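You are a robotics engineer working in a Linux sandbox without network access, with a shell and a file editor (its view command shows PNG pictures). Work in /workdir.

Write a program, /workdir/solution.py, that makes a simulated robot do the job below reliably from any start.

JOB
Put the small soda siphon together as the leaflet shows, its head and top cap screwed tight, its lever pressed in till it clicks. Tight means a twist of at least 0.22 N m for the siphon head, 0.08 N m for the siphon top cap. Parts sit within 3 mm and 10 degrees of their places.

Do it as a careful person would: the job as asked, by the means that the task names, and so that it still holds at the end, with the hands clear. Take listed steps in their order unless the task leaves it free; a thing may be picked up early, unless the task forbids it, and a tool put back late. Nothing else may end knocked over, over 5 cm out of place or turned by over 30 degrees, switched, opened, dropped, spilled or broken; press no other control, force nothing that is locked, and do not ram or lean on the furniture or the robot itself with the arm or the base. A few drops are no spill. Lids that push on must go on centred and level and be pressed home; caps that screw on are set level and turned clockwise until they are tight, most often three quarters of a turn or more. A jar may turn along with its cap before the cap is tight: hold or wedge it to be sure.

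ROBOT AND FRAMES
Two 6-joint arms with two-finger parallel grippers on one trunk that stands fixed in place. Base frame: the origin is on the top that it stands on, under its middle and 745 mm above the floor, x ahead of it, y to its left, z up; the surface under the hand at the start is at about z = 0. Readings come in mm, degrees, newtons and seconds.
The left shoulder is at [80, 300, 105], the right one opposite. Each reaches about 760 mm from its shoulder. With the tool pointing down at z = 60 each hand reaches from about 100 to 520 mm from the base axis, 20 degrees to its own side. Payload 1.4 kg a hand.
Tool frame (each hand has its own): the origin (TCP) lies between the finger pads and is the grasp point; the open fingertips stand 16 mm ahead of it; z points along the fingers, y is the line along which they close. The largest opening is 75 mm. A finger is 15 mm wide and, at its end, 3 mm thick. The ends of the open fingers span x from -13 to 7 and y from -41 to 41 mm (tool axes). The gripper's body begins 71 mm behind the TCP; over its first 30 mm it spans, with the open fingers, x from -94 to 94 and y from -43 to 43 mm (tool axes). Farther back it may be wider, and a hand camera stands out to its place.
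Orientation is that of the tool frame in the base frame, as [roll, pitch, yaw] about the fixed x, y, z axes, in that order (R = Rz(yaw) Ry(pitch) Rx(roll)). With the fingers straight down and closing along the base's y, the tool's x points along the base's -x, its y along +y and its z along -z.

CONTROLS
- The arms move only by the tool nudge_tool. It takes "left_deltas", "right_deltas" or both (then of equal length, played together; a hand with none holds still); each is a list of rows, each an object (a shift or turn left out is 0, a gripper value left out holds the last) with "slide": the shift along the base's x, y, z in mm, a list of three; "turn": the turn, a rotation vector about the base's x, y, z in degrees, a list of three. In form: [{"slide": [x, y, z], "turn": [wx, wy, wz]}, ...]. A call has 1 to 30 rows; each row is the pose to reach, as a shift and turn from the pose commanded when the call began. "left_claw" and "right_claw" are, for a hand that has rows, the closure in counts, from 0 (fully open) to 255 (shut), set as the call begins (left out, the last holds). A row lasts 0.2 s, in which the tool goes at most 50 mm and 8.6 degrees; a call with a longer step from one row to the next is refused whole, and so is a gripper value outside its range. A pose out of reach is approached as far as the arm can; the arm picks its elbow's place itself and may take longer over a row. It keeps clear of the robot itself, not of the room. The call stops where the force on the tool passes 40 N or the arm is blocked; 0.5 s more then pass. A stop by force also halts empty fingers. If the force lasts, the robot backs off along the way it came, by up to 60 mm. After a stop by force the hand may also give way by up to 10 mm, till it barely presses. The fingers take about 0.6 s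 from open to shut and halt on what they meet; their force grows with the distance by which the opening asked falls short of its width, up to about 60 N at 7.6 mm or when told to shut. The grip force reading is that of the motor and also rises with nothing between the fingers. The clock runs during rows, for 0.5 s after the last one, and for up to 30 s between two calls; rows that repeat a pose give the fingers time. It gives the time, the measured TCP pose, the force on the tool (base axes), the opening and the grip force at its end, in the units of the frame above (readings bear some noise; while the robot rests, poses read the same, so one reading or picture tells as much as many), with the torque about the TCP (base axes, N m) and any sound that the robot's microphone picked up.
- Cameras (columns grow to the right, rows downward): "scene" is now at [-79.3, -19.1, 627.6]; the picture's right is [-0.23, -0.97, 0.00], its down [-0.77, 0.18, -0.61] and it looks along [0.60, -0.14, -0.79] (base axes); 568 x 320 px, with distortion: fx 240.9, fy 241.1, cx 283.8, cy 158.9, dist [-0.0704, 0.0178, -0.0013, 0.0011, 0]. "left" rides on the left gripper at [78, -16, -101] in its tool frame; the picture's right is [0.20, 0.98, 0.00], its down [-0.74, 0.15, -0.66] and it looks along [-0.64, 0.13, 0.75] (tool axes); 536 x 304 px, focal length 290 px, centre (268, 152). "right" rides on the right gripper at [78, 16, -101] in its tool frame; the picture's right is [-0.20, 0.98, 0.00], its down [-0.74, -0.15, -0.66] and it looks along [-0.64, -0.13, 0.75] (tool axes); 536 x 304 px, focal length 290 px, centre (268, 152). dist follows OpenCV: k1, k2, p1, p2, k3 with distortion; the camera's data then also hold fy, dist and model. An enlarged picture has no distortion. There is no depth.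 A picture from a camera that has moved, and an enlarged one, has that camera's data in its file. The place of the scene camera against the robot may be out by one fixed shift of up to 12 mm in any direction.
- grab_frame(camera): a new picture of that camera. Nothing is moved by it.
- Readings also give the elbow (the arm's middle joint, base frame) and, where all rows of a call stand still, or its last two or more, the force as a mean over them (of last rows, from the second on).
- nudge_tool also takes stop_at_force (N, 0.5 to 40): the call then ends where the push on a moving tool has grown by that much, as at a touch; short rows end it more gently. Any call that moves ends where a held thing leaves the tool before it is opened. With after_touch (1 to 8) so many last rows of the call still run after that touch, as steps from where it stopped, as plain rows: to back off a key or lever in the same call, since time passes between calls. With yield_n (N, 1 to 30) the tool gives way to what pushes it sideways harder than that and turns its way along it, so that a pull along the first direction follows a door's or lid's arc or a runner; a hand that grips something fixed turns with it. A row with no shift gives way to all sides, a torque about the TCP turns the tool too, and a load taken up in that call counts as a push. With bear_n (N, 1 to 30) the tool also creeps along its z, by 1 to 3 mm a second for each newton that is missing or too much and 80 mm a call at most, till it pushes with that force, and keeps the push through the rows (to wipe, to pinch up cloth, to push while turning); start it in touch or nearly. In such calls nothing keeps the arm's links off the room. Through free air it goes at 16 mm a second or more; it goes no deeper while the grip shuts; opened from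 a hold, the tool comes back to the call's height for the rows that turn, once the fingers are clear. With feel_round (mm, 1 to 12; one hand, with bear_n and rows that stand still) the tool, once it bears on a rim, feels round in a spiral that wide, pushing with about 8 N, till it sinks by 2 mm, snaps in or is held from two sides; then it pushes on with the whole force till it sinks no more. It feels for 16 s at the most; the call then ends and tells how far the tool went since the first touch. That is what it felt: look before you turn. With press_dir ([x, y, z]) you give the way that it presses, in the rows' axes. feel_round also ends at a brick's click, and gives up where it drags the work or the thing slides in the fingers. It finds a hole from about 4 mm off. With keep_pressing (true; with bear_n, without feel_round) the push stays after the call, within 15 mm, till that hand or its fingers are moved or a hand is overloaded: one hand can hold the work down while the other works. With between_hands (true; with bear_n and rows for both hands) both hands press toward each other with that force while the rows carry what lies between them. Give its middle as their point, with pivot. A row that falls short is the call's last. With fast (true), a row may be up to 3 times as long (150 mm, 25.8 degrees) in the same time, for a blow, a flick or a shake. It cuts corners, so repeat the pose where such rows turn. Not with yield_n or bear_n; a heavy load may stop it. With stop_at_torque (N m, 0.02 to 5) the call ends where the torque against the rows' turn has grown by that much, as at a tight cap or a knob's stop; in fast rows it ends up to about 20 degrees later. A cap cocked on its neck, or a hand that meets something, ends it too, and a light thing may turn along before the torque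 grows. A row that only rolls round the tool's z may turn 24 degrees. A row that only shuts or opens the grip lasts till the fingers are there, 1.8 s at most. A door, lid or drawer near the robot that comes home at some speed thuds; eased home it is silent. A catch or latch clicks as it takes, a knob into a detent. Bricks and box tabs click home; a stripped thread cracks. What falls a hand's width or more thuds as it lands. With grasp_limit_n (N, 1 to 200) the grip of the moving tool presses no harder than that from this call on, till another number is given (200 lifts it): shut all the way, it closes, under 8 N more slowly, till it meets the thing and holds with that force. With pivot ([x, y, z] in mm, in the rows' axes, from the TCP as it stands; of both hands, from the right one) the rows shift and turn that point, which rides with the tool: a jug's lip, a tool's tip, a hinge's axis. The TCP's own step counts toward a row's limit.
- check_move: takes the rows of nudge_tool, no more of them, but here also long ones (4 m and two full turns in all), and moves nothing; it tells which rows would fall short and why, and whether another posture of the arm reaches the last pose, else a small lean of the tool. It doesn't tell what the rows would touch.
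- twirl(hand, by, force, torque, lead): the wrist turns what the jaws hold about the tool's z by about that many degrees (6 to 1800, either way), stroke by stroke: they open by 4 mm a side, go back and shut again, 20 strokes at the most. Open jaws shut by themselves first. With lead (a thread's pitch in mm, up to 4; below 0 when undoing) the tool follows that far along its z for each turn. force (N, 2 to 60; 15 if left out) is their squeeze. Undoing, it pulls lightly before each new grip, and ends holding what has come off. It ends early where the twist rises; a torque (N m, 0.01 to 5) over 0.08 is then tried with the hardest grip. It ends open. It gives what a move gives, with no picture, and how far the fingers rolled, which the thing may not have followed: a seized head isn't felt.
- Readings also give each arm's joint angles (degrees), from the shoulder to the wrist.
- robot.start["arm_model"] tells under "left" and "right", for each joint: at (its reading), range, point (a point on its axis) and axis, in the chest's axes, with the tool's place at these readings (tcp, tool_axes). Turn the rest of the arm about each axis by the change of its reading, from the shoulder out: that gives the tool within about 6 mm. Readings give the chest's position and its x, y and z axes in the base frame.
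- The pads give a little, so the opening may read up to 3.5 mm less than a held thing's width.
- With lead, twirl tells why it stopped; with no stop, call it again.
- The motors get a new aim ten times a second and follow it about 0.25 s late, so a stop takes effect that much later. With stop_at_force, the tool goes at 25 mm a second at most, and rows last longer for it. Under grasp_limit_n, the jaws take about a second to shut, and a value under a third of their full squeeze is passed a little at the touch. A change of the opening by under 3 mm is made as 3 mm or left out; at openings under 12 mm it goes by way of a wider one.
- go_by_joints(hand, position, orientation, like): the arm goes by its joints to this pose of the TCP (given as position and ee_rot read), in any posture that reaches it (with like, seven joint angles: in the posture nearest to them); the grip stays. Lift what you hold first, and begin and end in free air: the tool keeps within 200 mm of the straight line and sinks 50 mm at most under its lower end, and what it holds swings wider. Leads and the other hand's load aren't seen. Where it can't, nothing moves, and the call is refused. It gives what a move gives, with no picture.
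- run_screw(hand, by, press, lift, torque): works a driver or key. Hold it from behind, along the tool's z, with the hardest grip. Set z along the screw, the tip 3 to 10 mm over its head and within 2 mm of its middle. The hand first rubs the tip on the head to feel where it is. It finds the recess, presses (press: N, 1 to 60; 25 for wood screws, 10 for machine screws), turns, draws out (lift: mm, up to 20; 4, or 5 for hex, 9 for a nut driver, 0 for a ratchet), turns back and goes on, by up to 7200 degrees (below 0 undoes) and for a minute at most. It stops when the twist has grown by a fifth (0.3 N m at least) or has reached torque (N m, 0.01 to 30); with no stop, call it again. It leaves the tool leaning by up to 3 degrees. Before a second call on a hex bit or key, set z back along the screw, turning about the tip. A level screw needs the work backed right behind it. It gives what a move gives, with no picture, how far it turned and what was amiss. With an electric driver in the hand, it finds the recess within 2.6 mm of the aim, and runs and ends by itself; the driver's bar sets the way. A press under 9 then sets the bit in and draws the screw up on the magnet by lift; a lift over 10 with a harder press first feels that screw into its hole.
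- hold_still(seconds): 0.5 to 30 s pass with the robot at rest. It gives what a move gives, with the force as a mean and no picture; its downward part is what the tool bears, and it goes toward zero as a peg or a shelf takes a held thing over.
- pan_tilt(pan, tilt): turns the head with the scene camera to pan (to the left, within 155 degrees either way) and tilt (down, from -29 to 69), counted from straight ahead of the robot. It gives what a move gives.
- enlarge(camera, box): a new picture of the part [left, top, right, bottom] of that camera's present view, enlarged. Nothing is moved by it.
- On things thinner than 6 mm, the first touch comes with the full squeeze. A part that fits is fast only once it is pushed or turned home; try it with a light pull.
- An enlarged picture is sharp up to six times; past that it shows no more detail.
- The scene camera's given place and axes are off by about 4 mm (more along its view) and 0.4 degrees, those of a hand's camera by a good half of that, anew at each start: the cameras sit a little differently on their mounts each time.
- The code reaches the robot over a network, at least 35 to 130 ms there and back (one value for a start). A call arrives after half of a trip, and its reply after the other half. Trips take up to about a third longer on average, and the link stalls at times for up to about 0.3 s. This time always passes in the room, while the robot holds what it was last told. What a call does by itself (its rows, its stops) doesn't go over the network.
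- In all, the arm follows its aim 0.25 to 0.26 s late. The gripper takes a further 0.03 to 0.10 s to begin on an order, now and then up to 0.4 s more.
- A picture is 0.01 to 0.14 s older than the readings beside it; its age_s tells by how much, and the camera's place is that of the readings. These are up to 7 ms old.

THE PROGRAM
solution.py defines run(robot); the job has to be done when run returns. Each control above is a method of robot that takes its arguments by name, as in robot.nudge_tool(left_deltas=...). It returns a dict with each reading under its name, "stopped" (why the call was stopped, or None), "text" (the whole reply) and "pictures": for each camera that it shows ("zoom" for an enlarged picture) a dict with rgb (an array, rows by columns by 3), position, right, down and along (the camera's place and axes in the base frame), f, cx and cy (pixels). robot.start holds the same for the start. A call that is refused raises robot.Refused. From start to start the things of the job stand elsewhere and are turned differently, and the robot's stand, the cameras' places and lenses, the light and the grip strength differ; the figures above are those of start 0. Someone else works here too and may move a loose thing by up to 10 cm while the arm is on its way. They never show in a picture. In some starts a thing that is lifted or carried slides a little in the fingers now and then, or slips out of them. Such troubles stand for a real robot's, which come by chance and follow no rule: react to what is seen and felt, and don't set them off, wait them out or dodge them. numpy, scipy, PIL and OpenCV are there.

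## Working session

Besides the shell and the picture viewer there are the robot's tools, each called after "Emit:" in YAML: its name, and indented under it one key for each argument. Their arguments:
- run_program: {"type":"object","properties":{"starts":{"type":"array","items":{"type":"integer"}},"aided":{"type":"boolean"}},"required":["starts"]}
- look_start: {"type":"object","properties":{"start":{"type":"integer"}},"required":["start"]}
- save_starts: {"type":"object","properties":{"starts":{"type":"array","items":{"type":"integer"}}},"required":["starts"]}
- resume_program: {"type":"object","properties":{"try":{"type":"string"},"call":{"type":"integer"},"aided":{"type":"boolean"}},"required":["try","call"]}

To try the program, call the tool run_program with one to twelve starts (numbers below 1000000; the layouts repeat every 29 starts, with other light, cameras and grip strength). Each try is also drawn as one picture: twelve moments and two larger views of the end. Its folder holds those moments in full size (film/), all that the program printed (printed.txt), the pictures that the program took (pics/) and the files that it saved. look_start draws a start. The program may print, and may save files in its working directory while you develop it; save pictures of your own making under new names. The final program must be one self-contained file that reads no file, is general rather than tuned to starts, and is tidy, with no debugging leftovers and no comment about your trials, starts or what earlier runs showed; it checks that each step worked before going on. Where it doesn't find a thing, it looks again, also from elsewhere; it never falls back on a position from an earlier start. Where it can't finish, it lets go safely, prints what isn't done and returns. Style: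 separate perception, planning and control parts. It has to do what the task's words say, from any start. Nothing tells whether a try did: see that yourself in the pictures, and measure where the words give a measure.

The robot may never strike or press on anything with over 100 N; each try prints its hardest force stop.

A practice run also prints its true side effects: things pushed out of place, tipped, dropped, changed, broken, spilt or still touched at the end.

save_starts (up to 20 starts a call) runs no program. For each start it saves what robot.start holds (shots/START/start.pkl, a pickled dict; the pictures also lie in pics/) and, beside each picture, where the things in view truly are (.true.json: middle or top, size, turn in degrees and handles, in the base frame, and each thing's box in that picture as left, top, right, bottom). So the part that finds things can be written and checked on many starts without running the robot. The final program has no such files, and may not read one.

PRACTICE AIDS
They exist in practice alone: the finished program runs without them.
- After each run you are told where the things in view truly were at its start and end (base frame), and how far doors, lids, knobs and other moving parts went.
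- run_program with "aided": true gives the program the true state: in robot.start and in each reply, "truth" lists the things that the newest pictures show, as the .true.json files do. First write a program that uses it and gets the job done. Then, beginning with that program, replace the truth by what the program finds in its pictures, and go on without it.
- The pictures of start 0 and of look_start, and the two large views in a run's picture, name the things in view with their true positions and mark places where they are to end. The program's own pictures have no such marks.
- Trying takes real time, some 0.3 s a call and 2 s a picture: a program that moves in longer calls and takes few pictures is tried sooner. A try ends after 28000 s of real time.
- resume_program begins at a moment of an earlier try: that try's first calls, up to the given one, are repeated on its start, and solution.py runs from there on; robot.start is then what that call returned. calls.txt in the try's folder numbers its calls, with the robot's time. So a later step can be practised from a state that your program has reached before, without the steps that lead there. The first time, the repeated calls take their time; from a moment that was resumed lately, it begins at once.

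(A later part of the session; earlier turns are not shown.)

```bash
cd /workdir && cat src/f_sight.py src/f_survey.py
```

```text
# =====================================================================================
# Perception: taking pictures and measuring in them
# =====================================================================================

def corners_of(balls):
    """Points that span some balls."""
    return (balls[:, None, :3] + balls[:, None, 3:] * np.vstack([np.eye(3), -np.eye(3)])).reshape(-1, 3)


class Eyes:
    """The three cameras. A hand's camera is placed by the calibration and by the look of its own fingers."""

    def __init__(self, link, hands, calibration, world):
        self.link, self.hands, self.calibration, self.world = link, hands, calibration, world
        self.whole = {name: View(picture) for name, picture in link.readings['pictures'].items()}
        self.mounts = {side: inv(link.poses[side]) @ self.whole[side].frame for side in SIDES}
        self.scene_shift, self.scene_marks = np.zeros(3), []

    def measure_mount(self, hand):
        """Find a camera's place on its hand from the open fingers. Tells whether they were seen well."""
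        view = View(self.link.call('grab_frame', camera=hand.side)['pictures'][hand.side], self.mounts[hand.side])
        shape = finger_shape(hand.opening, edges=True).around(view.eye)
        fits = [refine([view], shape, pose(start), np.eye(4), stiffness(2.5, 0.2, 0.2), (12, 8, 5, 3, 2, 1.5))
                for start in [(0, 0, 0), (3, 0, 3), (-3, 0, -3), (3, 0, -3), (-3, 0, 3)]]
        best = max(fits, key=lambda fit: fit.score)
        trace('mount', view, [(shape, best.T)], best)  # dev
        if best.score > 0.7:
            self.mounts[hand.side] = inv(best.T) @ view.frame
        return best.score > 0.7

    def camera(self, name):
        """A camera as it stands now, for working out what it would show."""
        if name in SIDES:
            self.whole[name].frame = self.hands[name].pose @ self.mounts[name]
        return self.whole[name]

    def commands(self, name, point):
        """Whether a camera has a point in view, with no arm in between."""
        camera = self.camera(name)
        arms = [hand.arm_balls(bare=True) for hand in self.hands.values() if hand.side != name]
        return camera.holds(camera.project(point), 8) and not Balls(np.vstack(arms)).hides(point[None], camera.eye)[0]

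    def picture(self, name, points=None, margin=0.0):
        """A new view, enlarged to show the points with a margin of so many millimetres."""
        box = None
        if points is not None:
            camera = self.camera(name)
            pixels = camera.project(points)
            scale = camera.scale(np.mean(points, 0))
            half = (pixels.max(0) - pixels.min(0)) / 2 + margin * scale
            half = camera.size / 2 * np.clip(np.max(2 * half / camera.size), max(scale, 1.0) / 6, 1)
            middle = np.clip((pixels.max(0) + pixels.min(0)) / 2, half, camera.size - half)
            if half[0] < 0.45 * camera.size[0]:
                box = [round(float(v), 1) for v in np.clip(np.r_[middle - half, middle + half], 0, np.tile(camera.size, 2))]
        reply = self.link.call('enlarge', camera=name, box=box) if box else self.link.call('grab_frame', camera=name)
        view = View(reply['pictures']['zoom' if box else name])
        if name in SIDES:
            view.frame = self.hands[name].pose @ self.mounts[name]
        else:
            view.frame = shifted(view.frame, self.scene_shift)
            self.whole[name] = self.whole[name] if box else view
        view.covers = [(finger_shape(hand.opening), hand.pose) for hand in sorted(self.hands.values(), key=lambda hand: hand.side != name)
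                       if hand.side == name or points is not None and norm(hand.pose[:3, 3] - np.mean(points, 0)) < 130]
        return view

    def note(self, thing, T, camera, view):
        """Take down where a search has found a thing."""
        if camera == 'scene':
            thing.place(T, self.scene_doubt)
            thing.scene_ray = view.eye - self.scene_shift, unit(apply(T, thing.shape.middle) - view.eye)
        else:
            shift, lean = self.calibration.doubt(camera, self.hands[camera].joints)
            thing.place(T, min(25.0, 4 + 2 * shift + math.radians(2 * lean) * norm(T[:3, 3] - view.eye)))
        thing.landmark = None

    @property
    def scene_doubt(self):
        return (18.0, 11.0, 8.0, 6.0)[min(len(self.scene_marks), 3)]

    def _follow_landmarks(self):
        """Bring the landmarks' things, the scene camera's place and the things that only it has seen up to date."""
        H, g = np.eye(3) / 9.0 ** 2, np.zeros(3)
        for (eye, ray), mark, height in self.scene_marks:
            weight = (np.eye(3) - np.outer(ray, ray)) / 3.0 ** 2
            H, g = H + weight, g + weight @ (np.append(self.calibration.landmarks[mark]['place'], height) - eye)
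        self.scene_shift = np.linalg.solve(H, g)
        for thing in self.world.loose():
            middle = apply(thing.T, thing.shape.middle)
            if thing.landmark is not None:
                thing.T = shifted(thing.T, np.append(self.calibration.landmarks[thing.landmark]['place'] - middle[:2], 0))
            elif thing.scene_ray is not None:
                eye, ray = thing.scene_ray[0] + self.scene_shift, thing.scene_ray[1]
                thing.T, thing.doubt = shifted(thing.T, eye + ray * (middle[2] - eye[2]) / ray[2] - middle), self.scene_doubt

    def sight(self, hand, thing, reach=None):
        """Find a thing on the table near where it was, with a hand's camera. Tells whether it was there."""
        slack = 2.5 * self.calibration.doubt(hand.side, hand.joints)[0]
        reach = thing.doubt + 4 + slack if reach is None else reach
        shape = self.world.siphon_shape() if thing is self.world.bottle else thing.shape
        balls = self.world.balls_of(thing)
        view = self.picture(hand.side, corners_of(balls[balls[:, 2] > balls[:, 2].max() - 70]), reach)
        if hand.load:
            view.covers.append((hand.load.shape, hand.pose @ hand.load.in_hand))
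        steady = thing.standing and thing.name not in ('tube', 'spring')
        middle, turns = apply(thing.T, shape.middle), (0,)
        if thing.doubt > 5 and thing.name == 'spring':
            turns = range(0, 360, 30)
        elif thing.doubt > 5 and not (thing.body.round and thing.standing):
            turns = (0, -8, 8, -16, 16)
        guesses = [turned(thing.T, rot_z(turn), middle) for turn in turns]
        sight = unit(middle - view.eye)
        K = stiffness(reach, 0.1 if thing.name == 'tube' and thing.standing else 4, 1 if thing is self.world.bottle else 20, rise=reach if steady or sight[2] > -0.5 else 0.1 + slack / 8)
        if not steady and sight[2] > -0.5:
            K[:3, :3] += np.outer(sight, sight) / (0.3 * thing.doubt) ** 2
        fit = locate([view], shape, guesses, reach, K, tries=8 if thing.name == 'spring' else 4)
        trace('sight ' + thing.name, view, [(shape, fit.T)], fit)  # dev
        if fit.score < (0.33 if thing.name in ('tube', 'spring') and not thing.dim else 0.42):
            return False
        before, ray, mark = hand.pose, thing.scene_ray, None
        if steady:
            fit.covariance[:3, :3] += np.outer(middle - view.eye, middle - view.eye) * 0.006 ** 2
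            mark = self.calibration.add(hand.side, hand.joints, fit, shape.middle, thing.landmark)
        T = hand.pose @ inv(before) @ fit.T
        if mark is not None or thing is self.world.bottle:
            T = settled(thing.body, T)
        elif steady:
            T = turned(T, align(T[:3, 2], EZ), apply(T, shape.middle))
        thing.place(T, 1.0)
        if mark is not None and ray is not None and norm(apply(thing.T, shape.middle) - middle) < 30:
            self.scene_marks.append((ray, mark, thing.shape.middle[2]))
        thing.landmark, thing.dim, thing.tumbled = mark, False, False
        self._follow_landmarks()
        return True

    def glance(self, hand, thing):
        """Sight a thing if it lies well within the view of a hand's camera. Tells whether it was seen."""
        camera, middle = self.camera(hand.side), apply(thing.T, thing.shape.middle)
        fingers = Balls(moved_balls(hand.pose, hand.balls()))
        return (40 < camera.depth(middle) < 450 and camera.holds(camera.project(middle), 30)
                and not fingers.hides(middle[None], camera.eye)[0] and self.sight(hand, thing))

    def inspect(self, hand, reach=5.0):
        """Measure how a hand holds its load. Tells whether the load was seen."""
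        thing, guess, across = hand.load, hand.pose @ hand.load.in_hand, hand.pose[:3, 1]
        balls = moved_balls(guess, thing.body.balls)
        view = self.picture(hand.side, corners_of(balls[np.linalg.norm(balls[:, :3] - hand.pose[:3, 3], axis=1) < 75]), reach + 2)
        guesses = [turned(hand.pose @ thing.in_hand, rot(across * turn), hand.pose[:3, 3]) for turn in ((0, -6, 6) if reach < 8 else range(-36, 37, 6))]
        fit = locate([view], thing.shape, guesses, reach, stiffness(reach, 1.5, 5, across, rise=0.8))
        trace('inspect ' + thing.name, view, [(thing.shape, fit.T)], fit)  # dev
        seen = fit.score > (0.33 if thing.name in ('tube', 'spring') else 0.4)
        if seen:
            print('   in hand change', rotvec(inv(hand.pose) @ fit.T @ inv(thing.in_hand)), apply(inv(hand.pose) @ fit.T, thing.part.grip) - apply(thing.in_hand, thing.part.grip))  # dev
            thing.in_hand = inv(hand.pose) @ fit.T
        return seen

    def aligned(self, name, siphon, points, margin, covers=()):
        """A view of some points, its camera shifted so that it shows the siphon where that is reckoned to be; or None."""
        T, wide = self.world.bottle.T, self.scene_doubt + 3 if name == 'scene' else 4.0 + self.world.bottle.doubt
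        if not self.commands(name, apply(T, siphon.middle - 4 * EZ)):
            return None
        view = self.picture(name, points, max(wide, margin))
        fit = locate([view], siphon, [T], wide, stiffness(wide, 1, 3), covers)
        trace(f'siphon {name}', view, [(siphon, fit.T)], fit)  # dev
        if fit.count < 40 or fit.count * (fit.score - 0.32) < 5:
            return None
        move = apply(T, siphon.middle) - apply(fit.T, siphon.middle)
        view.frame = shifted(view.frame, move)
        if name in SIDES:
            view.covers[0] = view.covers[0][0], shifted(view.covers[0][1], move)
        return view

    def over_siphon(self, name, thing, guess, mouth, reach):
        """An aligned view of a part over the siphon's mouth, or None."""
        siphon, T = self.world.siphon_shape(thing.name), self.world.bottle.T
        low = apply(T, (0, 0, min(mouth, siphon.middle[2] + 3) - 20))
        top = guess[:3, 3] + EZ * max(55 if thing.name == 'tube' else 16, mouth + 12 - guess[2, 3])
        view = self.aligned(name, siphon.around(mouth * EZ), np.array([low, top]), reach, [(thing.shape, guess)])
        if view is not None:
            view.covers.append((siphon, T))
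        return view

    def find_spout(self, cameras):
        """Measure which way the head's spout points. Tells whether the cameras showed that."""
        bottle, head = self.world.bottle, self.world.bottle.T @ self.world.fitted['head']
        siphon, points = self.world.siphon_shape().around(215 * EZ), apply(head, np.vstack([50 * CIRCLE + 20 * EZ, 60 * EZ]))
        loads = [(hand.load.shape, hand.pose @ hand.load.in_hand) for hand in self.hands.values() if hand.load]
        views = list(filter(None, (self.aligned(name, siphon, points, 5.0, loads) for name in cameras)))
        for view in views:
            view.covers += loads + [(self.world.siphon_shape('head'), bottle.T)]
        fit = spin_search(views, SHAPES['spout'], head) if views else None
        if fit is not None:
            bottle.T, bottle.oriented = pose(bottle.T[:3, 3], rot_z(heading(fit.T[:3, 0]))), True
        return fit is not None

    def compare(self, thing, views, guess, gate, reach):
        """A part's pose over the siphon, from the first two of some views that agree on it from different sides; or None."""
        spot = EZ * max(0.0, gate - 12 - guess[2, 3])
        shape, place, earlier = thing.shape.around(spot), apply(guess, spot), []
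        for view in filter(None, views):
            sight = unit(place - view.eye)
            near, far = (locate([view], shape, [guess], span, stiffness(span, 2, 2, sight, rise=1.5)) for span in (reach, 12.0))
            fit = far if far.score > near.score + 0.12 else near
            if fit is far: print('   FAR', thing.name, round(near.score, 2), round(far.score, 2), far.position - near.position)  # dev
            trace('single', view, [(shape, fit.T)], fit)  # dev
            if fit.score < 0.3:
                continue
            weight = (np.eye(3) - np.outer(sight, sight)) / 0.3 ** 2
            pull = weight @ (apply(fit.T, spot) - place)
            for first, first_sight, first_weight, first_pull in earlier:
                if norm(cross(sight, first_sight)) > 0.5:
                    move = np.linalg.solve(weight + first_weight + np.diag([reach ** -2, reach ** -2, 1.5 ** -2]), pull + first_pull)
                    fit = refine([first, view], shape, shifted(guess, move), K=stiffness(1.5, 1.0, 3.0), reaches=(5, 3, 2, 1.5))
                    scores = [judge([one], shape, fit.T)[0] for one in (first, view)]
                    print('   compare', apply(fit.T, spot) - place, rotvec(fit.T[:3, :3] @ guess[:3, :3].T), np.array(scores))  # dev
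                    if min(scores) > 0.3:
                        return fit.T
            earlier.append((view, sight, weight, pull))
        return None

    def seated(self, thing, cameras, guess):
        """The pose of a part that sits on the siphon's axis at about a guessed height, by the first camera that sees it; or None."""
        mouth = min(thing.part.gates[-1], guess[2, 3] + 10) if thing.name != 'tube' else thing.part.gates[0]
        turns = range(0, 360, 30) if thing.name == 'spring' else (0,)
        for name in cameras:
            view = self.over_siphon(name, thing, guess, mouth, 14.0 if thing.name != 'head' else 30.0)
            if view is not None:
                shape = thing.shape.around(EZ * max(0.0, mouth - guess[2, 3]))
                fit = locate([view], shape, [guess @ pose(rotation=rot_z(turn)) for turn in turns], 6.0, stiffness(0.5, 1.5, 10, rise=6))
                trace('seated ' + thing.name, view, [(shape, fit.T)], fit)  # dev
                aside = norm((apply(fit.T, shape.middle) - apply(guess, shape.middle))[:2])
                if fit.score > 0.4 and aside < 3 and fit.position[2] > thing.part.seat - 3.5:
                    return fit.T
        return None


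# =====================================================================================
# Perception: searching the table for things
# =====================================================================================

BASE_PLATES = [(x, side * y, 0, 16) for side in (-1, 1) for x in (28, 60, 92) for y in range(210, 400, 22)]
ROBOT_BALLS = np.array(BASE_PLATES + [(0, 0, z, 52) for z in (0, 40)] + [(-z / 8, 0, z, 32) for z in range(60, 420, 30)]
                       + [(*base[:2], z, 52) for base in ARM_BASE.values() for z in (20, 60, 100)], float)


def likeness(tints, tint):
    """Which tints, taken against the table's, are of a thing's kind."""
    along, across = (tints @ axis / (tint @ tint) for axis in (tint, np.array([-tint[1], tint[0]])))
    return (along > 0.5) & (along < 2.2) & (np.abs(across) < 0.14 * along + 0.04 / norm(tint))


class Survey:
    """Finds things by their colour, and makes sure of them by their shape."""

    def __init__(self, eyes):
        self.eyes, self.world, self.ground = eyes, eyes.world, eyes.world.ground

    def against_table(self, view):
        """A view's tints, less those of the bare table round about."""
        tints, points = view.tints(0.6 if view.dist is not None else 1.0), self.ground.points[self.ground.bare]
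        points = points[view.holds(view.project(points)) & ((points - view.eye) @ view.frame[:3, 2] > 50)]
        if len(points) < 20:
            return tints * 0
        tints = tints - np.median(view.sample(tints, points[::1 + len(points) // 5000]), 0)
        bare = (np.linalg.norm(tints, axis=2) < 0.11).astype(np.float32)
        weight = cv2.blur(bare, (61, 61)) + 0.02
        return tints - cv2.blur(tints * bare[..., None], (61, 61)) / weight[..., None]

    def in_the_way(self, thing):
        """The balls of the robot and of the other things."""
        others = [self.world.balls_of(other) for other in self.world.loose() if other is not thing]
        return np.vstack([ROBOT_BALLS] + [hand.arm_balls() for hand in self.eyes.hands.values()] + others)

    def spots(self, view, thing):
        """The pixels at the middles of the patches that could be a thing, the likeliest first."""
        body, tints = thing.body, self.against_table(view)
        mask = likeness(tints, body.tint)
        if not body.vivid:
            mask &= ~view.shadow(self.in_the_way(thing), 5.0)
            mask &= ~ndimage.binary_dilation(np.linalg.norm(tints, axis=2) > 0.5, iterations=2)
        else:
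            mask &= ~view.shadow(np.vstack([np.zeros((0, 4))] + [self.world.balls_of(other) for other in self.world.loose()
                                                                 if other is not thing and other.body.tint @ body.tint > 0]), 2.0)
        count, _, stats, middles = cv2.connectedComponentsWithStats(cv2.morphologyEx(mask.astype(np.uint8), cv2.MORPH_CLOSE, disc(1)))
        found = []
        for pixels, middle in zip(stats[1:, cv2.CC_STAT_AREA], middles[1:]):
            point = view.on_level(middle, min(body.centre[2], body.area / 100))
            share = pixels / view.scale(point) ** 2 / body.area
            near = min(norm((point - base)[:2]) for base in ARM_BASE.values()) < 720
            if near and pixels >= 3 and 0.2 < share < 3.5 and self.ground.lookup(self.ground.inset, point) > 4:
                found.append((abs(math.log(share)), middle))
        return [middle for _, middle in sorted(found, key=lambda spot: spot[0])[:4]]

    def examine(self, camera, thing, usual, unusual=()):
        """Fit a thing near any of some guessed poses, in an enlarged view. Its merit is that of its edges and of its colour."""
        body, reach = thing.body, 8 + thing.body.radius / 5
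        shape = self.world.siphon_shape().around(body.centre) if thing is self.world.bottle else body.shape.around(body.centre)
        balls = self.world.own_balls(thing)
        view = self.eyes.picture(camera, np.vstack([corners_of(moved_balls(T, balls)) for T in [*usual, *unusual]]), reach)
        view.covers = [(Balls(self.in_the_way(thing)), np.eye(4))]
        fits = [locate([view], shape, guesses, reach, stiffness(reach, 1.5, 15, rise=1.0), tries=min(8, 2 * len(guesses)))
                for guesses in (usual, unusual) if guesses]
        fit = fits[-1] if fits[-1].score > fits[0].score + 0.06 else fits[0]
        merit = fit.score * min(1.0, fit.count / 20) * self.plausibility(view, thing, fit.T)
        trace(f'examine {thing.name} m{merit:.2f}', view, [(shape, fit.T)], fit)  # dev
        return merit, fit.T

    def plausibility(self, view, thing, T):
        """How far a fit can be believed: it has the thing's colour, a low thing has table round it, and it has not misled before."""
        body, tints, others = thing.body, self.against_table(view), self.in_the_way(thing)
        balls = moved_balls(T, body.balls)
        inner = balls[~Balls(others).hides(balls[:, :3], view.eye), :3]
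        patches = cv2.dilate(likeness(tints, body.tint).astype(np.float32), disc(math.ceil(view.scale(T[:3, 3]))))
        coloured = view.sample(patches, inner).mean() if len(inner) else 0.0
        ring = view.shadow(balls, 12.0) & ~view.shadow(balls, 4.0) & ~view.shadow(others, 3.0)
        bare = np.mean(np.linalg.norm(tints[ring], axis=1) < 0.11) if ring.any() and balls[:, 2].max() < 30 else 1.0
        misled = sum(norm(apply(T, body.centre) - decoy) < 30 + body.radius / 2 for decoy in thing.decoys)
        print(f'  # examine coloured {coloured:.2f} bare {bare:.2f}')  # dev
        return min(1.0, 0.3 + coloured) * min(1.0, 0.3 + bare ** 2) * 0.6 ** misled

    @staticmethod
    def guesses(view, body, pixel, rests):
        found = []
        for rest in rests:
            centre = view.on_level(pixel, apply(rest, body.centre)[2])
            for yaw in (0,) if body.round and abs(rest[2, 2]) > 0.99 else range(0, 360, 15):
                T = pose(rotation=rot_z(yaw)) @ rest
                found.append(shifted(T, centre - apply(T, body.centre)))
        return found

    def search(self, camera, view, thing):
        """Look for a thing in a view: if it has been found dimly, then only near there. Tells whether it was found."""
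        body, stand, trials = thing.body, self.world.things['stand'], []
        kinds = [body.usual, body.unusual] if thing.tumbled else [body.usual]
        if thing.name == 'tube':
            kinds, trials = [body.unusual], [[[stand.T @ body.usual[0]]]] if stand.T is not None else []
        pixels = self.spots(view, thing)
        if thing.T is not None:
            pixels = [pixel for pixel in pixels if norm(view.on_level(pixel, thing.centre[2]) - thing.centre) < 45 + body.radius]
            pixels.append(view.project(thing.centre))
        trials += [[self.guesses(view, body, pixel, rests) for rests in kinds] for pixel in pixels]
        best, needed = (0.0, None), 0.25 if thing.name in ('tube', 'spring') else 0.3
        for guesses in trials:
            best = max(best, self.examine(camera, thing, *guesses), key=lambda result: result[0])
            if best[0] > needed + 0.25:
                break
        if best[0] > needed:
            self.eyes.note(thing, settled(body, best[1]), camera, view)
            thing.dim = thing is self.world.bottle or bool(body.unusual) and (thing.tumbled or best[0] < needed + 0.22)
        return best[0] > needed

    def find(self, camera, things, closely=False):
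        """Search a camera's whole view for some things, and if asked its enlarged parts, too. Gives those still missing."""
        view = self.eyes.picture(camera)
        things = [thing for thing in things if not self.search(camera, view, thing)]
        for x, y in itertools.product((130, 430), (0, 330, -330)) if closely else ():
            if things:
                view = self.eyes.picture(camera, [(x + 170 * a, y + 180 * b, 0) for a in (-1, 1) for b in (-1, 1)])
                things = [thing for thing in things if not self.search(camera, view, thing)]
        return things

    def vanished(self):
        """The things whose places the scene camera shows to be bare now."""
        view = self.eyes.picture('scene')
        tints, gone = self.against_table(view), []
        for thing in self.world.loose():
            points = apply(thing.T, thing.body.balls[:, :3])
            clear = view.holds(view.project(points)) & ~Balls(self.in_the_way(thing) + (0, 0, 0, 8)).hides(points, view.eye)
            if thing.name != 'tube' and clear.mean() > 0.6:
                near = ndimage.binary_dilation(likeness(tints * 1.4, thing.body.tint) | likeness(tints, thing.body.tint), iterations=2)
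                if view.sample(near.astype(np.float32), points[clear]).mean() < 0.4:
                    gone.append(thing)
        return gone



class Coverage:
    """What is left of the chance that a missing thing lies at each point of the table, after the views so far."""

    def __init__(self, survey):
        self.survey, self.eyes, ground = survey, survey.eyes, survey.ground
        points = ground.points[::4, ::4][ground.inset[::4, ::4] > 5] + 8 * EZ
        reach = np.min([np.linalg.norm(points - base, axis=1) for base in ARM_BASE.values()], 0)
        self.points = points[(reach < 700) & (Balls(survey.in_the_way(None)).distance(points) > 0)]
        known = Balls([(0, 0, 0, 0)] + [(*thing.centre, 0) for thing in survey.world.loose()])
        self.chances = 1 / (1 + (known.distance(self.points) / 250) ** 4)

    def _framed(self, name, joints=None):
        """A camera as it stands, or in a posture of its arm, and the points that its picture holds from near enough."""
        camera = copy.copy(self.eyes.camera(name))
        if joints is not None:
            camera.frame = self.eyes.hands[name].model.true_pose(joints) @ self.eyes.mounts[name]
        rays = camera.eye - self.points
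        near = np.linalg.norm(rays, axis=1) < (2 * rays[:, 2] if name == 'scene' else min(520.0, 2 * rays[0, 2]))
        return camera, np.flatnonzero(near & camera.holds(camera.project(self.points), 12))

    def _shown(self, name, joints=None):
        camera, held = self._framed(name, joints)
        arms = [hand.arm_balls(joints if hand.side == name else None) for hand in self.eyes.hands.values()]
        things = [self.eyes.world.balls_of(thing) for thing in self.eyes.world.loose()]
        screen = np.vstack([ROBOT_BALLS] + arms + things) + (0, 0, 0, 10 if name == 'scene' else 2)
        return held[~Balls(screen).hides(self.points[held], camera.eye)]

    def discount(self, name, joints=None):
        self.chances[self._shown(name, joints)] *= 0.15

    def best_view(self, postures):
        """Of some (side, posture), the one from which that hand's camera would show most; None if little is left to see."""
        likely = sorted(postures, key=lambda posture: -self.chances[self._framed(*posture)[1]].sum())[:150]
        gains = [self.chances[self._shown(*posture)].sum() for posture in likely]
        return likely[int(np.argmax(gains))] if max(gains, default=0) > 1.5 else None
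```

```bash
cd /workdir && cat src/k_hand.py
```

```text
# =====================================================================================
# Control: the link to the robot and the two hands
# =====================================================================================

class Trouble(Exception):
    """A step has gone wrong. It can be tried again after a new look."""


class Link:
    """The robot's tools, and the newest readings that they gave."""

    def __init__(self, robot):
        self.robot, self.heard = robot, []
        self.note(robot.start)

    def note(self, reply):
        self.readings = reply
        self.poses = {side: read_pose(side, reply) for side in SIDES}

    def call(self, tool, **arguments):
        try:
            reply = getattr(self.robot, tool)(**arguments)
        except self.robot.Refused as refusal:
            raise Trouble(f'{tool} was refused: {refusal}') from None
        if 'clock' in reply:
            self.note(reply)
            reply['stopped'] = reply['stopped'] or next((line for line in reply['text'].splitlines() if 'out of reach' in line), None)
        if reply.get('heard'):
            self.heard.append(reply['heard'])
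        return reply


def eased(costs):
    """Indices into a path, whose steps cost so many rows each, for rows that start and end gently."""
    total = np.cumsum(np.r_[0.0, costs])
    count = 1
    while True:
        k = np.arange(count) + 0.75
        rates = np.minimum(1.0, np.minimum(k, k[::-1]) / 2.0)
        if rates.sum() >= total[-1]:
            return np.interp(np.cumsum(rates) / rates.sum() * total[-1], total + 1e-9 * np.arange(len(total)), np.arange(len(total)))
        count += 1


class Hand:
    """An arm with its gripper. Poses are true ones, as far as the calibration knows; the aim is the joints' command."""

    PLAY = 0.11

    def __init__(self, link, model):
        self.link, self.model, self.side = link, model, model.side
        self.aim = self.read
        self.play = 0.0
        self.claw = 0
        self.load, self.width = None, 0.0
        self.push, self.push_point, self.twist = np.zeros(3), np.zeros(3), 0.0

    @property
    def read(self):
        return inverse(self.side, self.link.poses[self.side])

    @property
    def joints(self):
        return self.read + (self.play, 0, 0, 0, 0, 0)

    @property
    def pose(self):
        return self.model.true_pose(self.joints)

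    @property
    def opening(self):
        return self.link.readings[self.side + '_grip_width']

    @property
    def idle(self):
        return self.load is None and self.claw < 255

    @property
    def holds(self):
        """Whether the fingers are still as far apart as their load kept them."""
        return self.opening > self.width - min(4.0, self.width / 2)

    @property
    def force(self):
        return np.array(self.link.readings[self.side + '_contact_force'], float)

    @property
    def torque(self):
        return np.array(self.link.readings[self.side + '_wrist_torque'], float)

    @property
    def lag(self):
        """How far the TCP is from where its aim should hold it: large where something is in the way."""
        return self.link.poses[self.side][:3, 3] - forward(self.side, self.aim - self.lead(self.read))[:3, 3]

    @property
    def hindrance(self):
        """How much of the lag is more than friction accounts for."""
        return norm(self.lag) - 7 - max(0.0, outreach(self.side, self.aim) - 400) / 25

    @property
    def strain(self):
        """How far the joints trail their aim, beyond what the hand's push accounts for."""
        return self.aim - self.joints - self.lead(self.joints)

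    def lead(self, joints):
        """How far the aim must be ahead of the soft joints for the hand's push and its twist about the upright."""
        if not self.push.any() and not self.twist:
            return np.zeros(6)
        return levers(self.side, joints, self.push_point) @ np.r_[self.push, 0, 0, self.twist] / JOINT_SPRING

    def exert(self, up=0.0, point=(0, 0, 0), twist=0.0):
        """From the next move on, push upward with so many newtons at a point of the tool's frame, and twist."""
        self.push, self.push_point, self.twist = up * EZ, np.array(point, float), twist

    def effort(self, point=(0, 0, 0), twisting=False):
        """The force with which a point of the tool's frame pushes on the room, and the twist, by the strain of the joints."""
        A = levers(self.side, self.read, point)[:, [0, 1, 2, 5] if twisting else [0, 1, 2]]
        strain = (self.aim - self.read) * JOINT_SPRING
        return np.linalg.lstsq(A / JOINT_FRICTION[:, None], strain / JOINT_FRICTION, rcond=None)[0]

    def balls(self, bare=False):
        """The balls of the hand and, unless it is taken bare, of its load."""
        own = hand_balls(self.side, self.opening)
        return own if bare or self.load is None else np.vstack([own, moved_balls(self.load.in_hand, self.load.body.balls)])

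    def arm_balls(self, joints=None, bare=False):
        """The balls of the whole arm as it stands, or in some postures."""
        centres, radii = arm_balls(self.model, self.joints if joints is None else joints, self.balls(bare))
        return np.c_[centres.reshape(-1, 3), np.tile(radii, len(centres))]

    def joints_for(self, T, give=1.0):
        """The posture for a pose. A joint that would pass its limit by no more than so many degrees stays there."""
        joints = self.model.joints_for(T)
        if joint_margin(self.side, joints) < -give:
            raise Trouble(f'the {self.side} hand cannot reach its goal')
        return np.clip(joints, JOINT_LOW[self.side] - 1, JOINT_HIGH[self.side] + 1)

    def send(self, aims, **options):
        """One call, with a row for each aim. Gives the reply."""
        start, before = forward(self.side, self.aim), self.read[0]
        rows = [{'slide': (T[:3, 3] - start[:3, 3]).tolist(), 'turn': rotvec(T[:3, :3] @ start[:3, :3].T).tolist()}
                for T in (forward(self.side, aim) for aim in aims)]
        reply = self.link.call('nudge_tool', **{self.side + '_deltas': rows}, **options)
        for swing in np.diff([before] + [aim[0] + before - self.aim[0] for aim in aims[:-1]] + [self.read[0]]):
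            self.play = float(np.clip(self.play - swing, -self.PLAY, self.PLAY))
        self.aim = self.read if reply['stopped'] or 'bear_n' in options else aims[-1]
        return reply

    def follow(self, path, speed=36.0, turn=7.5, **options):
        """Run through a dense path of aims at so many millimetres and degrees a row. Gives why it stopped, or None."""
        path = np.array(path)
        poses = [forward(self.side, aim) for aim in path]
        costs = np.array([max(np.divide(gap(a, b), (speed, turn))) for a, b in zip(poses, poses[1:])])
        costs = np.maximum(costs, np.abs(np.diff(path, axis=0)).max(1) / 10.0)
        calls = math.ceil(costs.sum() / 24 + 1e-6)
        ends = np.minimum(np.searchsorted(np.cumsum(costs), costs.sum() * np.arange(1, calls + 1) / calls) + 1, len(costs))
        for first, last in zip(np.r_[0, ends[:-1]], ends):
            at = first + eased(costs[first:last])
            stopped = self.send(np.stack([np.interp(at, np.arange(len(path)), q) for q in path.T], 1), **options)['stopped']
            if stopped:
                return stopped
        return None

    def require(self, stopped):
        if stopped:
            raise Trouble(f'the {self.side} hand was stopped: {stopped}')

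    def travel(self, corners, speed=36.0):
        """Follow a planned path through free air."""
        path = np.vstack([between_joints(a, b, 8.0)[1:] for a, b in zip(corners, corners[1:])])
        self.require(self.follow([self.aim] + [joints + self.lead(joints) for joints in path], speed))
        if self.hindrance > 2:
            self.send([self.aim])
        if self.hindrance > 2:
            self.aim = self.read
            raise Trouble(f'the {self.side} hand fell short of its goal')

    def sweep(self, poses, keep_lag=False, give=1.0, **options):
        """Go through closely spaced poses. The joints' present lag is kept, or fades out."""
        lag = self.strain
        fade = np.ones(len(poses)) if keep_lag else np.linspace(1, 0, len(poses) + 1)[1:]
        path = [self.joints_for(T, give) for T in poses]
        return self.follow([self.aim] + [q + self.lead(q) + lag * share for q, share in zip(path, fade)], **options)

    def line(self, goal, speed=12.0, keep_lag=False):
        """Go straight to a pose, or as nearly as the joints' limits allow."""
        start = self.pose
        count = 1 + int(max(np.divide(gap(start, goal), (5.0, 2.0))))
        self.require(self.sweep([blend(start, goal, (k + 1) / count) for k in range(count)], keep_lag, 8.0, speed=speed, turn=5.0))

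    def miss(self, goal, point=(0, 0, 0)):
        """From a point of the tool's frame to where it would be with the hand at the goal."""
        return apply(goal, point) - apply(self.pose, point)

    def reach(self, goal, point=(0, 0, 0), across=0.6, rise=1.0, speed=12.0):
        """Go to a pose in a straight line, and creep till a point of the tool's frame is that near to its place.
        The joints stick and slip, so their lag is averaged over the tries, and the later tries ask for less."""
        joints, trim = self.joints_for(goal), 0.0
        if max(np.divide(gap(self.pose, goal), (4.0, 2.0))) > 1:
            self.line(goal, speed)
        for attempt in range(18):
            miss = self.miss(goal, point)
            if max(norm(miss[:2]) / across, abs(miss[2]) / rise, gap(self.pose, goal)[1] / 0.9) < max(1.0, attempt / 8):
                return
            if self.hindrance > 0:
                self.line(self.pose)
                break
            trim = (trim + self.strain) / 2
            self.require(self.send([joints + self.lead(joints) + trim + 0.3 * (joints - self.joints)])['stopped'])
        if norm(self.miss(goal, point)) > 4:
            raise Trouble(f'the {self.side} hand is held back')

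    def set_claw(self, counts, **options):
        self.claw = counts
        return self.send([self.aim], **{self.side + '_claw': counts}, **options)

    def relax(self, keep_weight=False):
        """Stop pushing, and stay."""
        if not (keep_weight and self.load):
            self.exert()
        self.line(self.pose, 8.0)

    def open(self, width=75.0):
        self.load = None
        self.exert()
        counts = round(255 * (1 - width / 75.0))
        if counts != self.claw:
            self.set_claw(counts, grasp_limit_n=200)

    def pinch(self, width):
        """Bring the fingers to an opening, as for a soft thing that any set force would crush."""
        self.open(width)
        self.send([self.aim])

    def close(self, force):
        """Shut the fingers with that force, and wait till they rest. Gives the opening."""
        self.set_claw(255, grasp_limit_n=force)
        for _ in range(4):
            before = self.opening
            self.send([self.aim])
            if abs(self.opening - before) < 0.5:
                break
        return self.opening
```

```bash
cd /workdir && cat src/m_moves.py
```

```text
# =====================================================================================
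# Control: moving through the room, picking up and putting down
# =====================================================================================

class Mover:
    """The two arms at work among the things. Each of its moves leaves the hands in free air, also where it fails."""

    def __init__(self, robot):
        self.link = Link(robot)
        self.world = World()
        self.calibration = Calibration()
        self.hands = {side: Hand(self.link, self.calibration.models[side]) for side in SIDES}
        self.eyes = Eyes(self.link, self.hands, self.calibration, self.world)
        self.planner = Planner(self.world, self.hands)
        self.tried, self.held_at = [], None

    def partner(self, hand):
        return self.hands[other(hand.side)]

    @staticmethod
    def rise(hand, height=285.0):
        """Straight up from whatever is between the fingers, leaning no more than the wrist needs."""
        start, lean, poses = hand.pose, 0.0, []
        axis = direction(heading(start[:3, 3] - ARM_BASE[hand.side]) - 90)
        for z in np.arange(start[2, 3] + 5, height, 5.0):
            while True:
                T = pose((*start[:2, 3], z), rot(axis * lean) @ start[:3, :3])
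                if joint_margin(hand.side, hand.model.joints_for(T)) > 3 or lean > 60:
                    break
                lean += 0.5
            poses.append(T)
        if poses:
            hand.require(hand.sweep(poses, speed=25.0))

    def drive(self, hand, goal):
        """Take an arm to a posture on a free path, if there is one. Tells whether there was."""
        space = self.planner.space(hand, busy=self.partner(hand).arm_balls())
        gaps = space.gaps(goal)[0]
        for margin in (22.0, 9.0) if gaps[-2] > -3 and gaps.min() > -9 else ():
            path = plan_path(space, hand.joints, goal, margin)
            if path is not None:
                hand.travel(path)
                return True
        return False

    def go(self, hand, goal):
        """Take an arm to a posture. An idle partner makes way."""
        partner, there = self.partner(hand), hand.arm_balls(goal)
        crowded = (Balls(partner.arm_balls()).distance(there[:, :3]) - there[:, 3]).min() < 55
        if crowded and partner.idle or not self.drive(hand, goal):
            if partner.idle:
                self.rest(partner, there)
            if not self.drive(hand, goal):
                raise Trouble(f'there is no free path for the {hand.side} arm')

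    def rest(self, hand, shun=None):
        goal = self.planner.rests(hand, shun)
        if np.abs(goal - hand.joints).max() > 4 and not self.drive(hand, goal):
            raise Trouble(f'the {hand.side} arm cannot get out of the way')

    def confirm(self, hand, thing, reach=None):
        if not self.eyes.sight(hand, thing, reach):
            thing.suspect = True
            raise Trouble(f'the {thing.name} is not where it was')

    def round_siphon(self, height):
        """The cameras that may show the siphon at a height: first all as they stand, then each hand's from lookouts."""
        yield SIDES + ('scene',)
        point, blind = self.planner.site + EZ * height, None
        for hand in list(self.hands.values()) * 2:
            busy = self.partner(hand).arm_balls()
            for lookout in self.planner.lookouts(hand, point, (25, 35, 45), (190, 220), 12, busy, blind)[:1] if hand.idle else ():
                hand.open()
                self.go(hand, lookout.plan)
                blind = heading(point - self.eyes.camera(hand.side).eye)
                yield (hand.side,)

    def find_seated(self, thing, guess):
        """The pose of a part that should sit on the siphon, seen from as many lookouts as it takes; or None."""
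        poses = (self.eyes.seated(thing, cameras[:2], guess) for cameras in self.round_siphon(max(guess[2, 3], 170) - 5))
        return next((T for T in poses if T is not None), None)

    def find_slot(self):
        """The heading of the slot for the lever. If that is in doubt, it is seen from as many lookouts as it takes."""
        if not self.world.bottle.oriented:
            for hand in self.hands.values():
                if hand.load is not None:
                    self.rest(hand)
            if not any(map(self.eyes.find_spout, self.round_siphon(205))):
                self.world.bottle.suspect = True
                raise Trouble('the spout cannot be seen')
        return slot_heading(self.world)

    def look_down_on(self, thing, hands):
        """Bring the camera of a free hand over a thing, where its known height tells how far away it is. Gives the hand, or None."""
        point, lookouts = apply(thing.T, thing.shape.middle), []
        for hand in (hand for hand in hands if hand.load is None):
            busy = None if self.partner(hand).idle else self.partner(hand).arm_balls()
            lookouts += self.planner.lookouts(hand, point, (0, 12, 24, 33), (210, 260), 25, busy)
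        for _, hand, joints in best_first(lookouts)[:1]:
            hand.open()
            self.go(hand, joints)
            if thing.name == 'tube' and self.world.things['stand'].T is not None:
                self.eyes.glance(hand, self.world.things['stand'])
            return hand
        return None

    def approach(self, thing, choose):
        """Bring a hand before the best of some grasps, and choose anew by what it sees from there. Gives the hand and the grasp."""
        def standoff(option):
            return backed(thing.T @ option.plan.tool, option.plan.part.standoff)

        hand, earlier = self.look_down_on(thing, [option.hand for option in choose()[:1]]), list(self.tried)
        if hand is not None:
            self.confirm(hand, thing)
        for visit in range(4):
            options = best_first(option._replace(merit=option.merit - wariness(earlier, option.hand, standoff(option))) for option in choose())
            if not options:
                break
            for option in options if visit else ():
                if option.hand is hand and option.merit > options[0].merit - 6 and np.all(np.less(gap(hand.pose, standoff(option)), (28, 20))):
                    return hand, option.plan
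            merit, hand, grasp = options[0]
            print('approach', thing.name, hand.side, len(options), f'merit {merit:.0f} lean {grasp.lean}', hand.model.joints_for(thing.T @ grasp.tool))  # dev
            self.tried.append((hand, standoff(options[0])))
            hand.open(grasp.part.opening)
            self.go(hand, hand.joints_for(standoff(options[0])))
            self.confirm(hand, thing)
            reach = Balls(moved_balls(thing.T @ grasp.tool, hand.balls()))
            for neighbour in self.world.loose():
                balls = self.world.balls_of(neighbour)
                if 2 < neighbour.doubt and (reach.distance(balls[:, :3]) - balls[:, 3]).min() < neighbour.doubt + 2:
                    self.eyes.glance(hand, neighbour)
        thing.suspect = thing.dim = thing.dim or not thing.body.vivid
        raise Trouble(f'there is no way to grip the {thing.name}')

    def pick(self, thing, choose):
        """Pick a thing up from the table by one of the grasps that choose offers. Gives the hand and the grasp."""
        hand, grasp = self.approach(thing, choose)
        part = grasp.part
        hand.open(part.opening)
        try:
            hand.line(backed(thing.T @ grasp.tool, part.standoff - 26))
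            self.confirm(hand, thing, 5)
            hand.reach(thing.T @ grasp.tool, part.depth, across=0.7, rise=0.7, speed=8)
            state(hand, 'at grasp')  # dev
            self.grip(hand, thing, part)
        except Trouble:
            thing.suspect, thing.landmark = True, None
            hand.open(part.opening)
            hand.line(backed(hand.pose, part.standoff))
            raise
        hand.line(shifted(hand.pose, EZ * part.lift), speed=8)
        state(hand, 'lifted')  # dev
        self.check_load(hand)
        return hand, grasp

    @staticmethod
    def grip(hand, thing, part):
        in_hand = inv(hand.pose) @ thing.T
        if part.name == 'seal':
            hand.pinch(part.width - 3.5)
            in_hand = in_hand @ pose(rotation=rot_z(heading(in_hand[1, :3]) - 90))
            thing.shape = Squashed(thing.body.shape, (hand.opening + 1.8) / part.width)
        elif not part.width - 5 < hand.close(part.squeeze) < part.width + 3:
            state(hand, 'bad grip')  # dev
            raise Trouble(f'the grip on the {thing.name} failed')
        thing.in_hand = shifted(in_hand, -EY * apply(in_hand, part.grip)[1])
        thing.T = thing.landmark = thing.scene_ray = None
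        hand.load, hand.width = thing, hand.opening
        hand.exert(part.weight, apply(thing.in_hand, thing.body.centre))

    def check_load(self, hand):
        """See how a hand holds its load now. If that is gone, the hand opens."""
        thing = hand.load
        seen = hand.holds and (self.eyes.inspect(hand) or self.eyes.inspect(hand, 14.0))
        if not seen:
            self.link.call('hold_still', seconds=1.0)
        if not hand.holds or not seen and thing.name == 'seal':
            hand.open(thing.part.opening)
            thing.lose()
            raise Trouble(f'the {thing.name} has left the hand')
        return seen

    def put_down(self, hand, part, T):
        """Set the load down at a pose on the table, from a little above it. If that is no resting pose, it has to be found anew."""
        thing = hand.load
        self.check_load(hand)
        hand.reach(shifted(T, 5 * EZ) @ inv(thing.in_hand), across=2.0, speed=8)
        hand.line(shifted(T, -2.5 * EZ) @ inv(thing.in_hand), speed=5, keep_lag=True)
        state(hand, 'put down')  # dev
        hand.relax()
        thing.place(settled(thing.body, hand.pose @ thing.in_hand), 4.0)
        thing.shape = thing.body.shape
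        hand.open(part.opening)
        hand.line(backed(hand.pose, part.standoff))
        if gap(T, settled(thing.body, T))[1] > 5:
            thing.lose()
        else:
            self.confirm(hand, thing)

    def carry_bottle(self, site):
        hand, grasp = self.pick(self.world.bottle, lambda: self.planner.carries(site))
        if self.partner(hand).idle:
            self.rest(self.partner(hand), hand.arm_balls(np.array([hand.joints_for(T @ grasp.tool) for T in grasp.sequel])))
        route = [T @ inv(hand.load.in_hand) for T in grasp.sequel]
        hand.line(route[0])
        hand.require(hand.sweep([blend(a, b, t) for a, b in zip(route, route[1:]) for t in (0.25, 0.5, 0.75, 1)], speed=20, turn=5))
        self.put_down(hand, grasp.part, pose(site, rot_z(heading(grasp.sequel[-1][:3, 0]))))

    def reset(self, thing):
        """Lay a thing down elsewhere, turned so that it can be picked for fitting."""
        hand, grasp = self.pick(thing, lambda: self.planner.resettings(thing))
        self.go(hand, hand.joints_for(shifted(grasp.sequel @ grasp.tool, EZ * grasp.part.lift)))
        self.put_down(hand, grasp.part, grasp.sequel)

    def turn_over(self, thing):
        hand, grasp = self.pick(thing, lambda: self.planner.turnovers(thing))
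        self.lay_down(hand, grasp.part)

    def drag(self, thing):
        """Move a thing over the table with the tips of the shut fingers. It has to be found anew after that."""
        hand, grasp = self.approach(thing, lambda: self.planner.drags(thing))
        start = thing.T @ grasp.tool
        try:
            hand.line(backed(start, 25))
            hand.reach(start, (0, 0, 14), across=1.5, speed=8)
            hand.line(shifted(start, grasp.sequel), speed=5)
        finally:
            thing.place(shifted(thing.T, 0.9 * (hand.pose - start)[:3, 3] * (1, 1, 0)), 15.0)
            thing.landmark, thing.dim, thing.tumbled = None, True, True
            hand.line(backed(shifted(hand.pose, -0.08 * grasp.sequel), 50))

    def lay_down(self, hand, part=None):
        """Get rid of a hand's load, gently."""
        part = part or hand.load.part
        if self.partner(hand).idle:
            self.rest(self.partner(hand))
        for _, _, T in self.planner.riddances(hand)[:3]:
            if self.drive(hand, hand.joints_for(shifted(T, EZ * part.lift) @ inv(hand.load.in_hand))):
                return self.put_down(hand, part, T)
        raise Trouble(f'there is no place to lay the {part.name} down')

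    @contextlib.contextmanager
    def holding(self, hand, hold):
        """Hold the bottle by its body meanwhile."""
        bottle, hold = self.world.bottle, shifted(hold, -self.planner.site)
        hand.open()
        self.go(hand, hand.joints_for(backed(shifted(hold, self.planner.site), 60)))
        self.confirm(hand, bottle)
        try:
            hand.line(backed(shifted(hold, self.planner.site), 45))
            hand.reach(shifted(hold, self.planner.site), speed=8)
            if abs(hand.close(40) - bottle.part.width + 1) > 5:
                raise Trouble('the grip on the bottle failed')
            hand.relax()
            state(hand, 'holding')  # dev
            bottle.landmark = None
            self.take_hold(hand)
            try:
                yield
            finally:
                hand.relax()
                self.follow_hold(hand)
        finally:
            bottle.landmark, bottle.doubt = None, 4.0
            hand.open()
            hand.line(backed(hand.pose, 60))

    def take_hold(self, hand):
        """Take down which point of a hand that holds the bottle is on the bottle's axis."""
        self.held_at = apply(inv(hand.pose), self.planner.site + EZ * hand.pose[2, 3])

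    def follow_hold(self, hand):
        """A holding arm gives way. Take down where it has the bottle now."""
        self.world.bottle.T = pose(apply(hand.pose, self.held_at) * (1, 1, 0), self.world.bottle.T[:3, :3])
```

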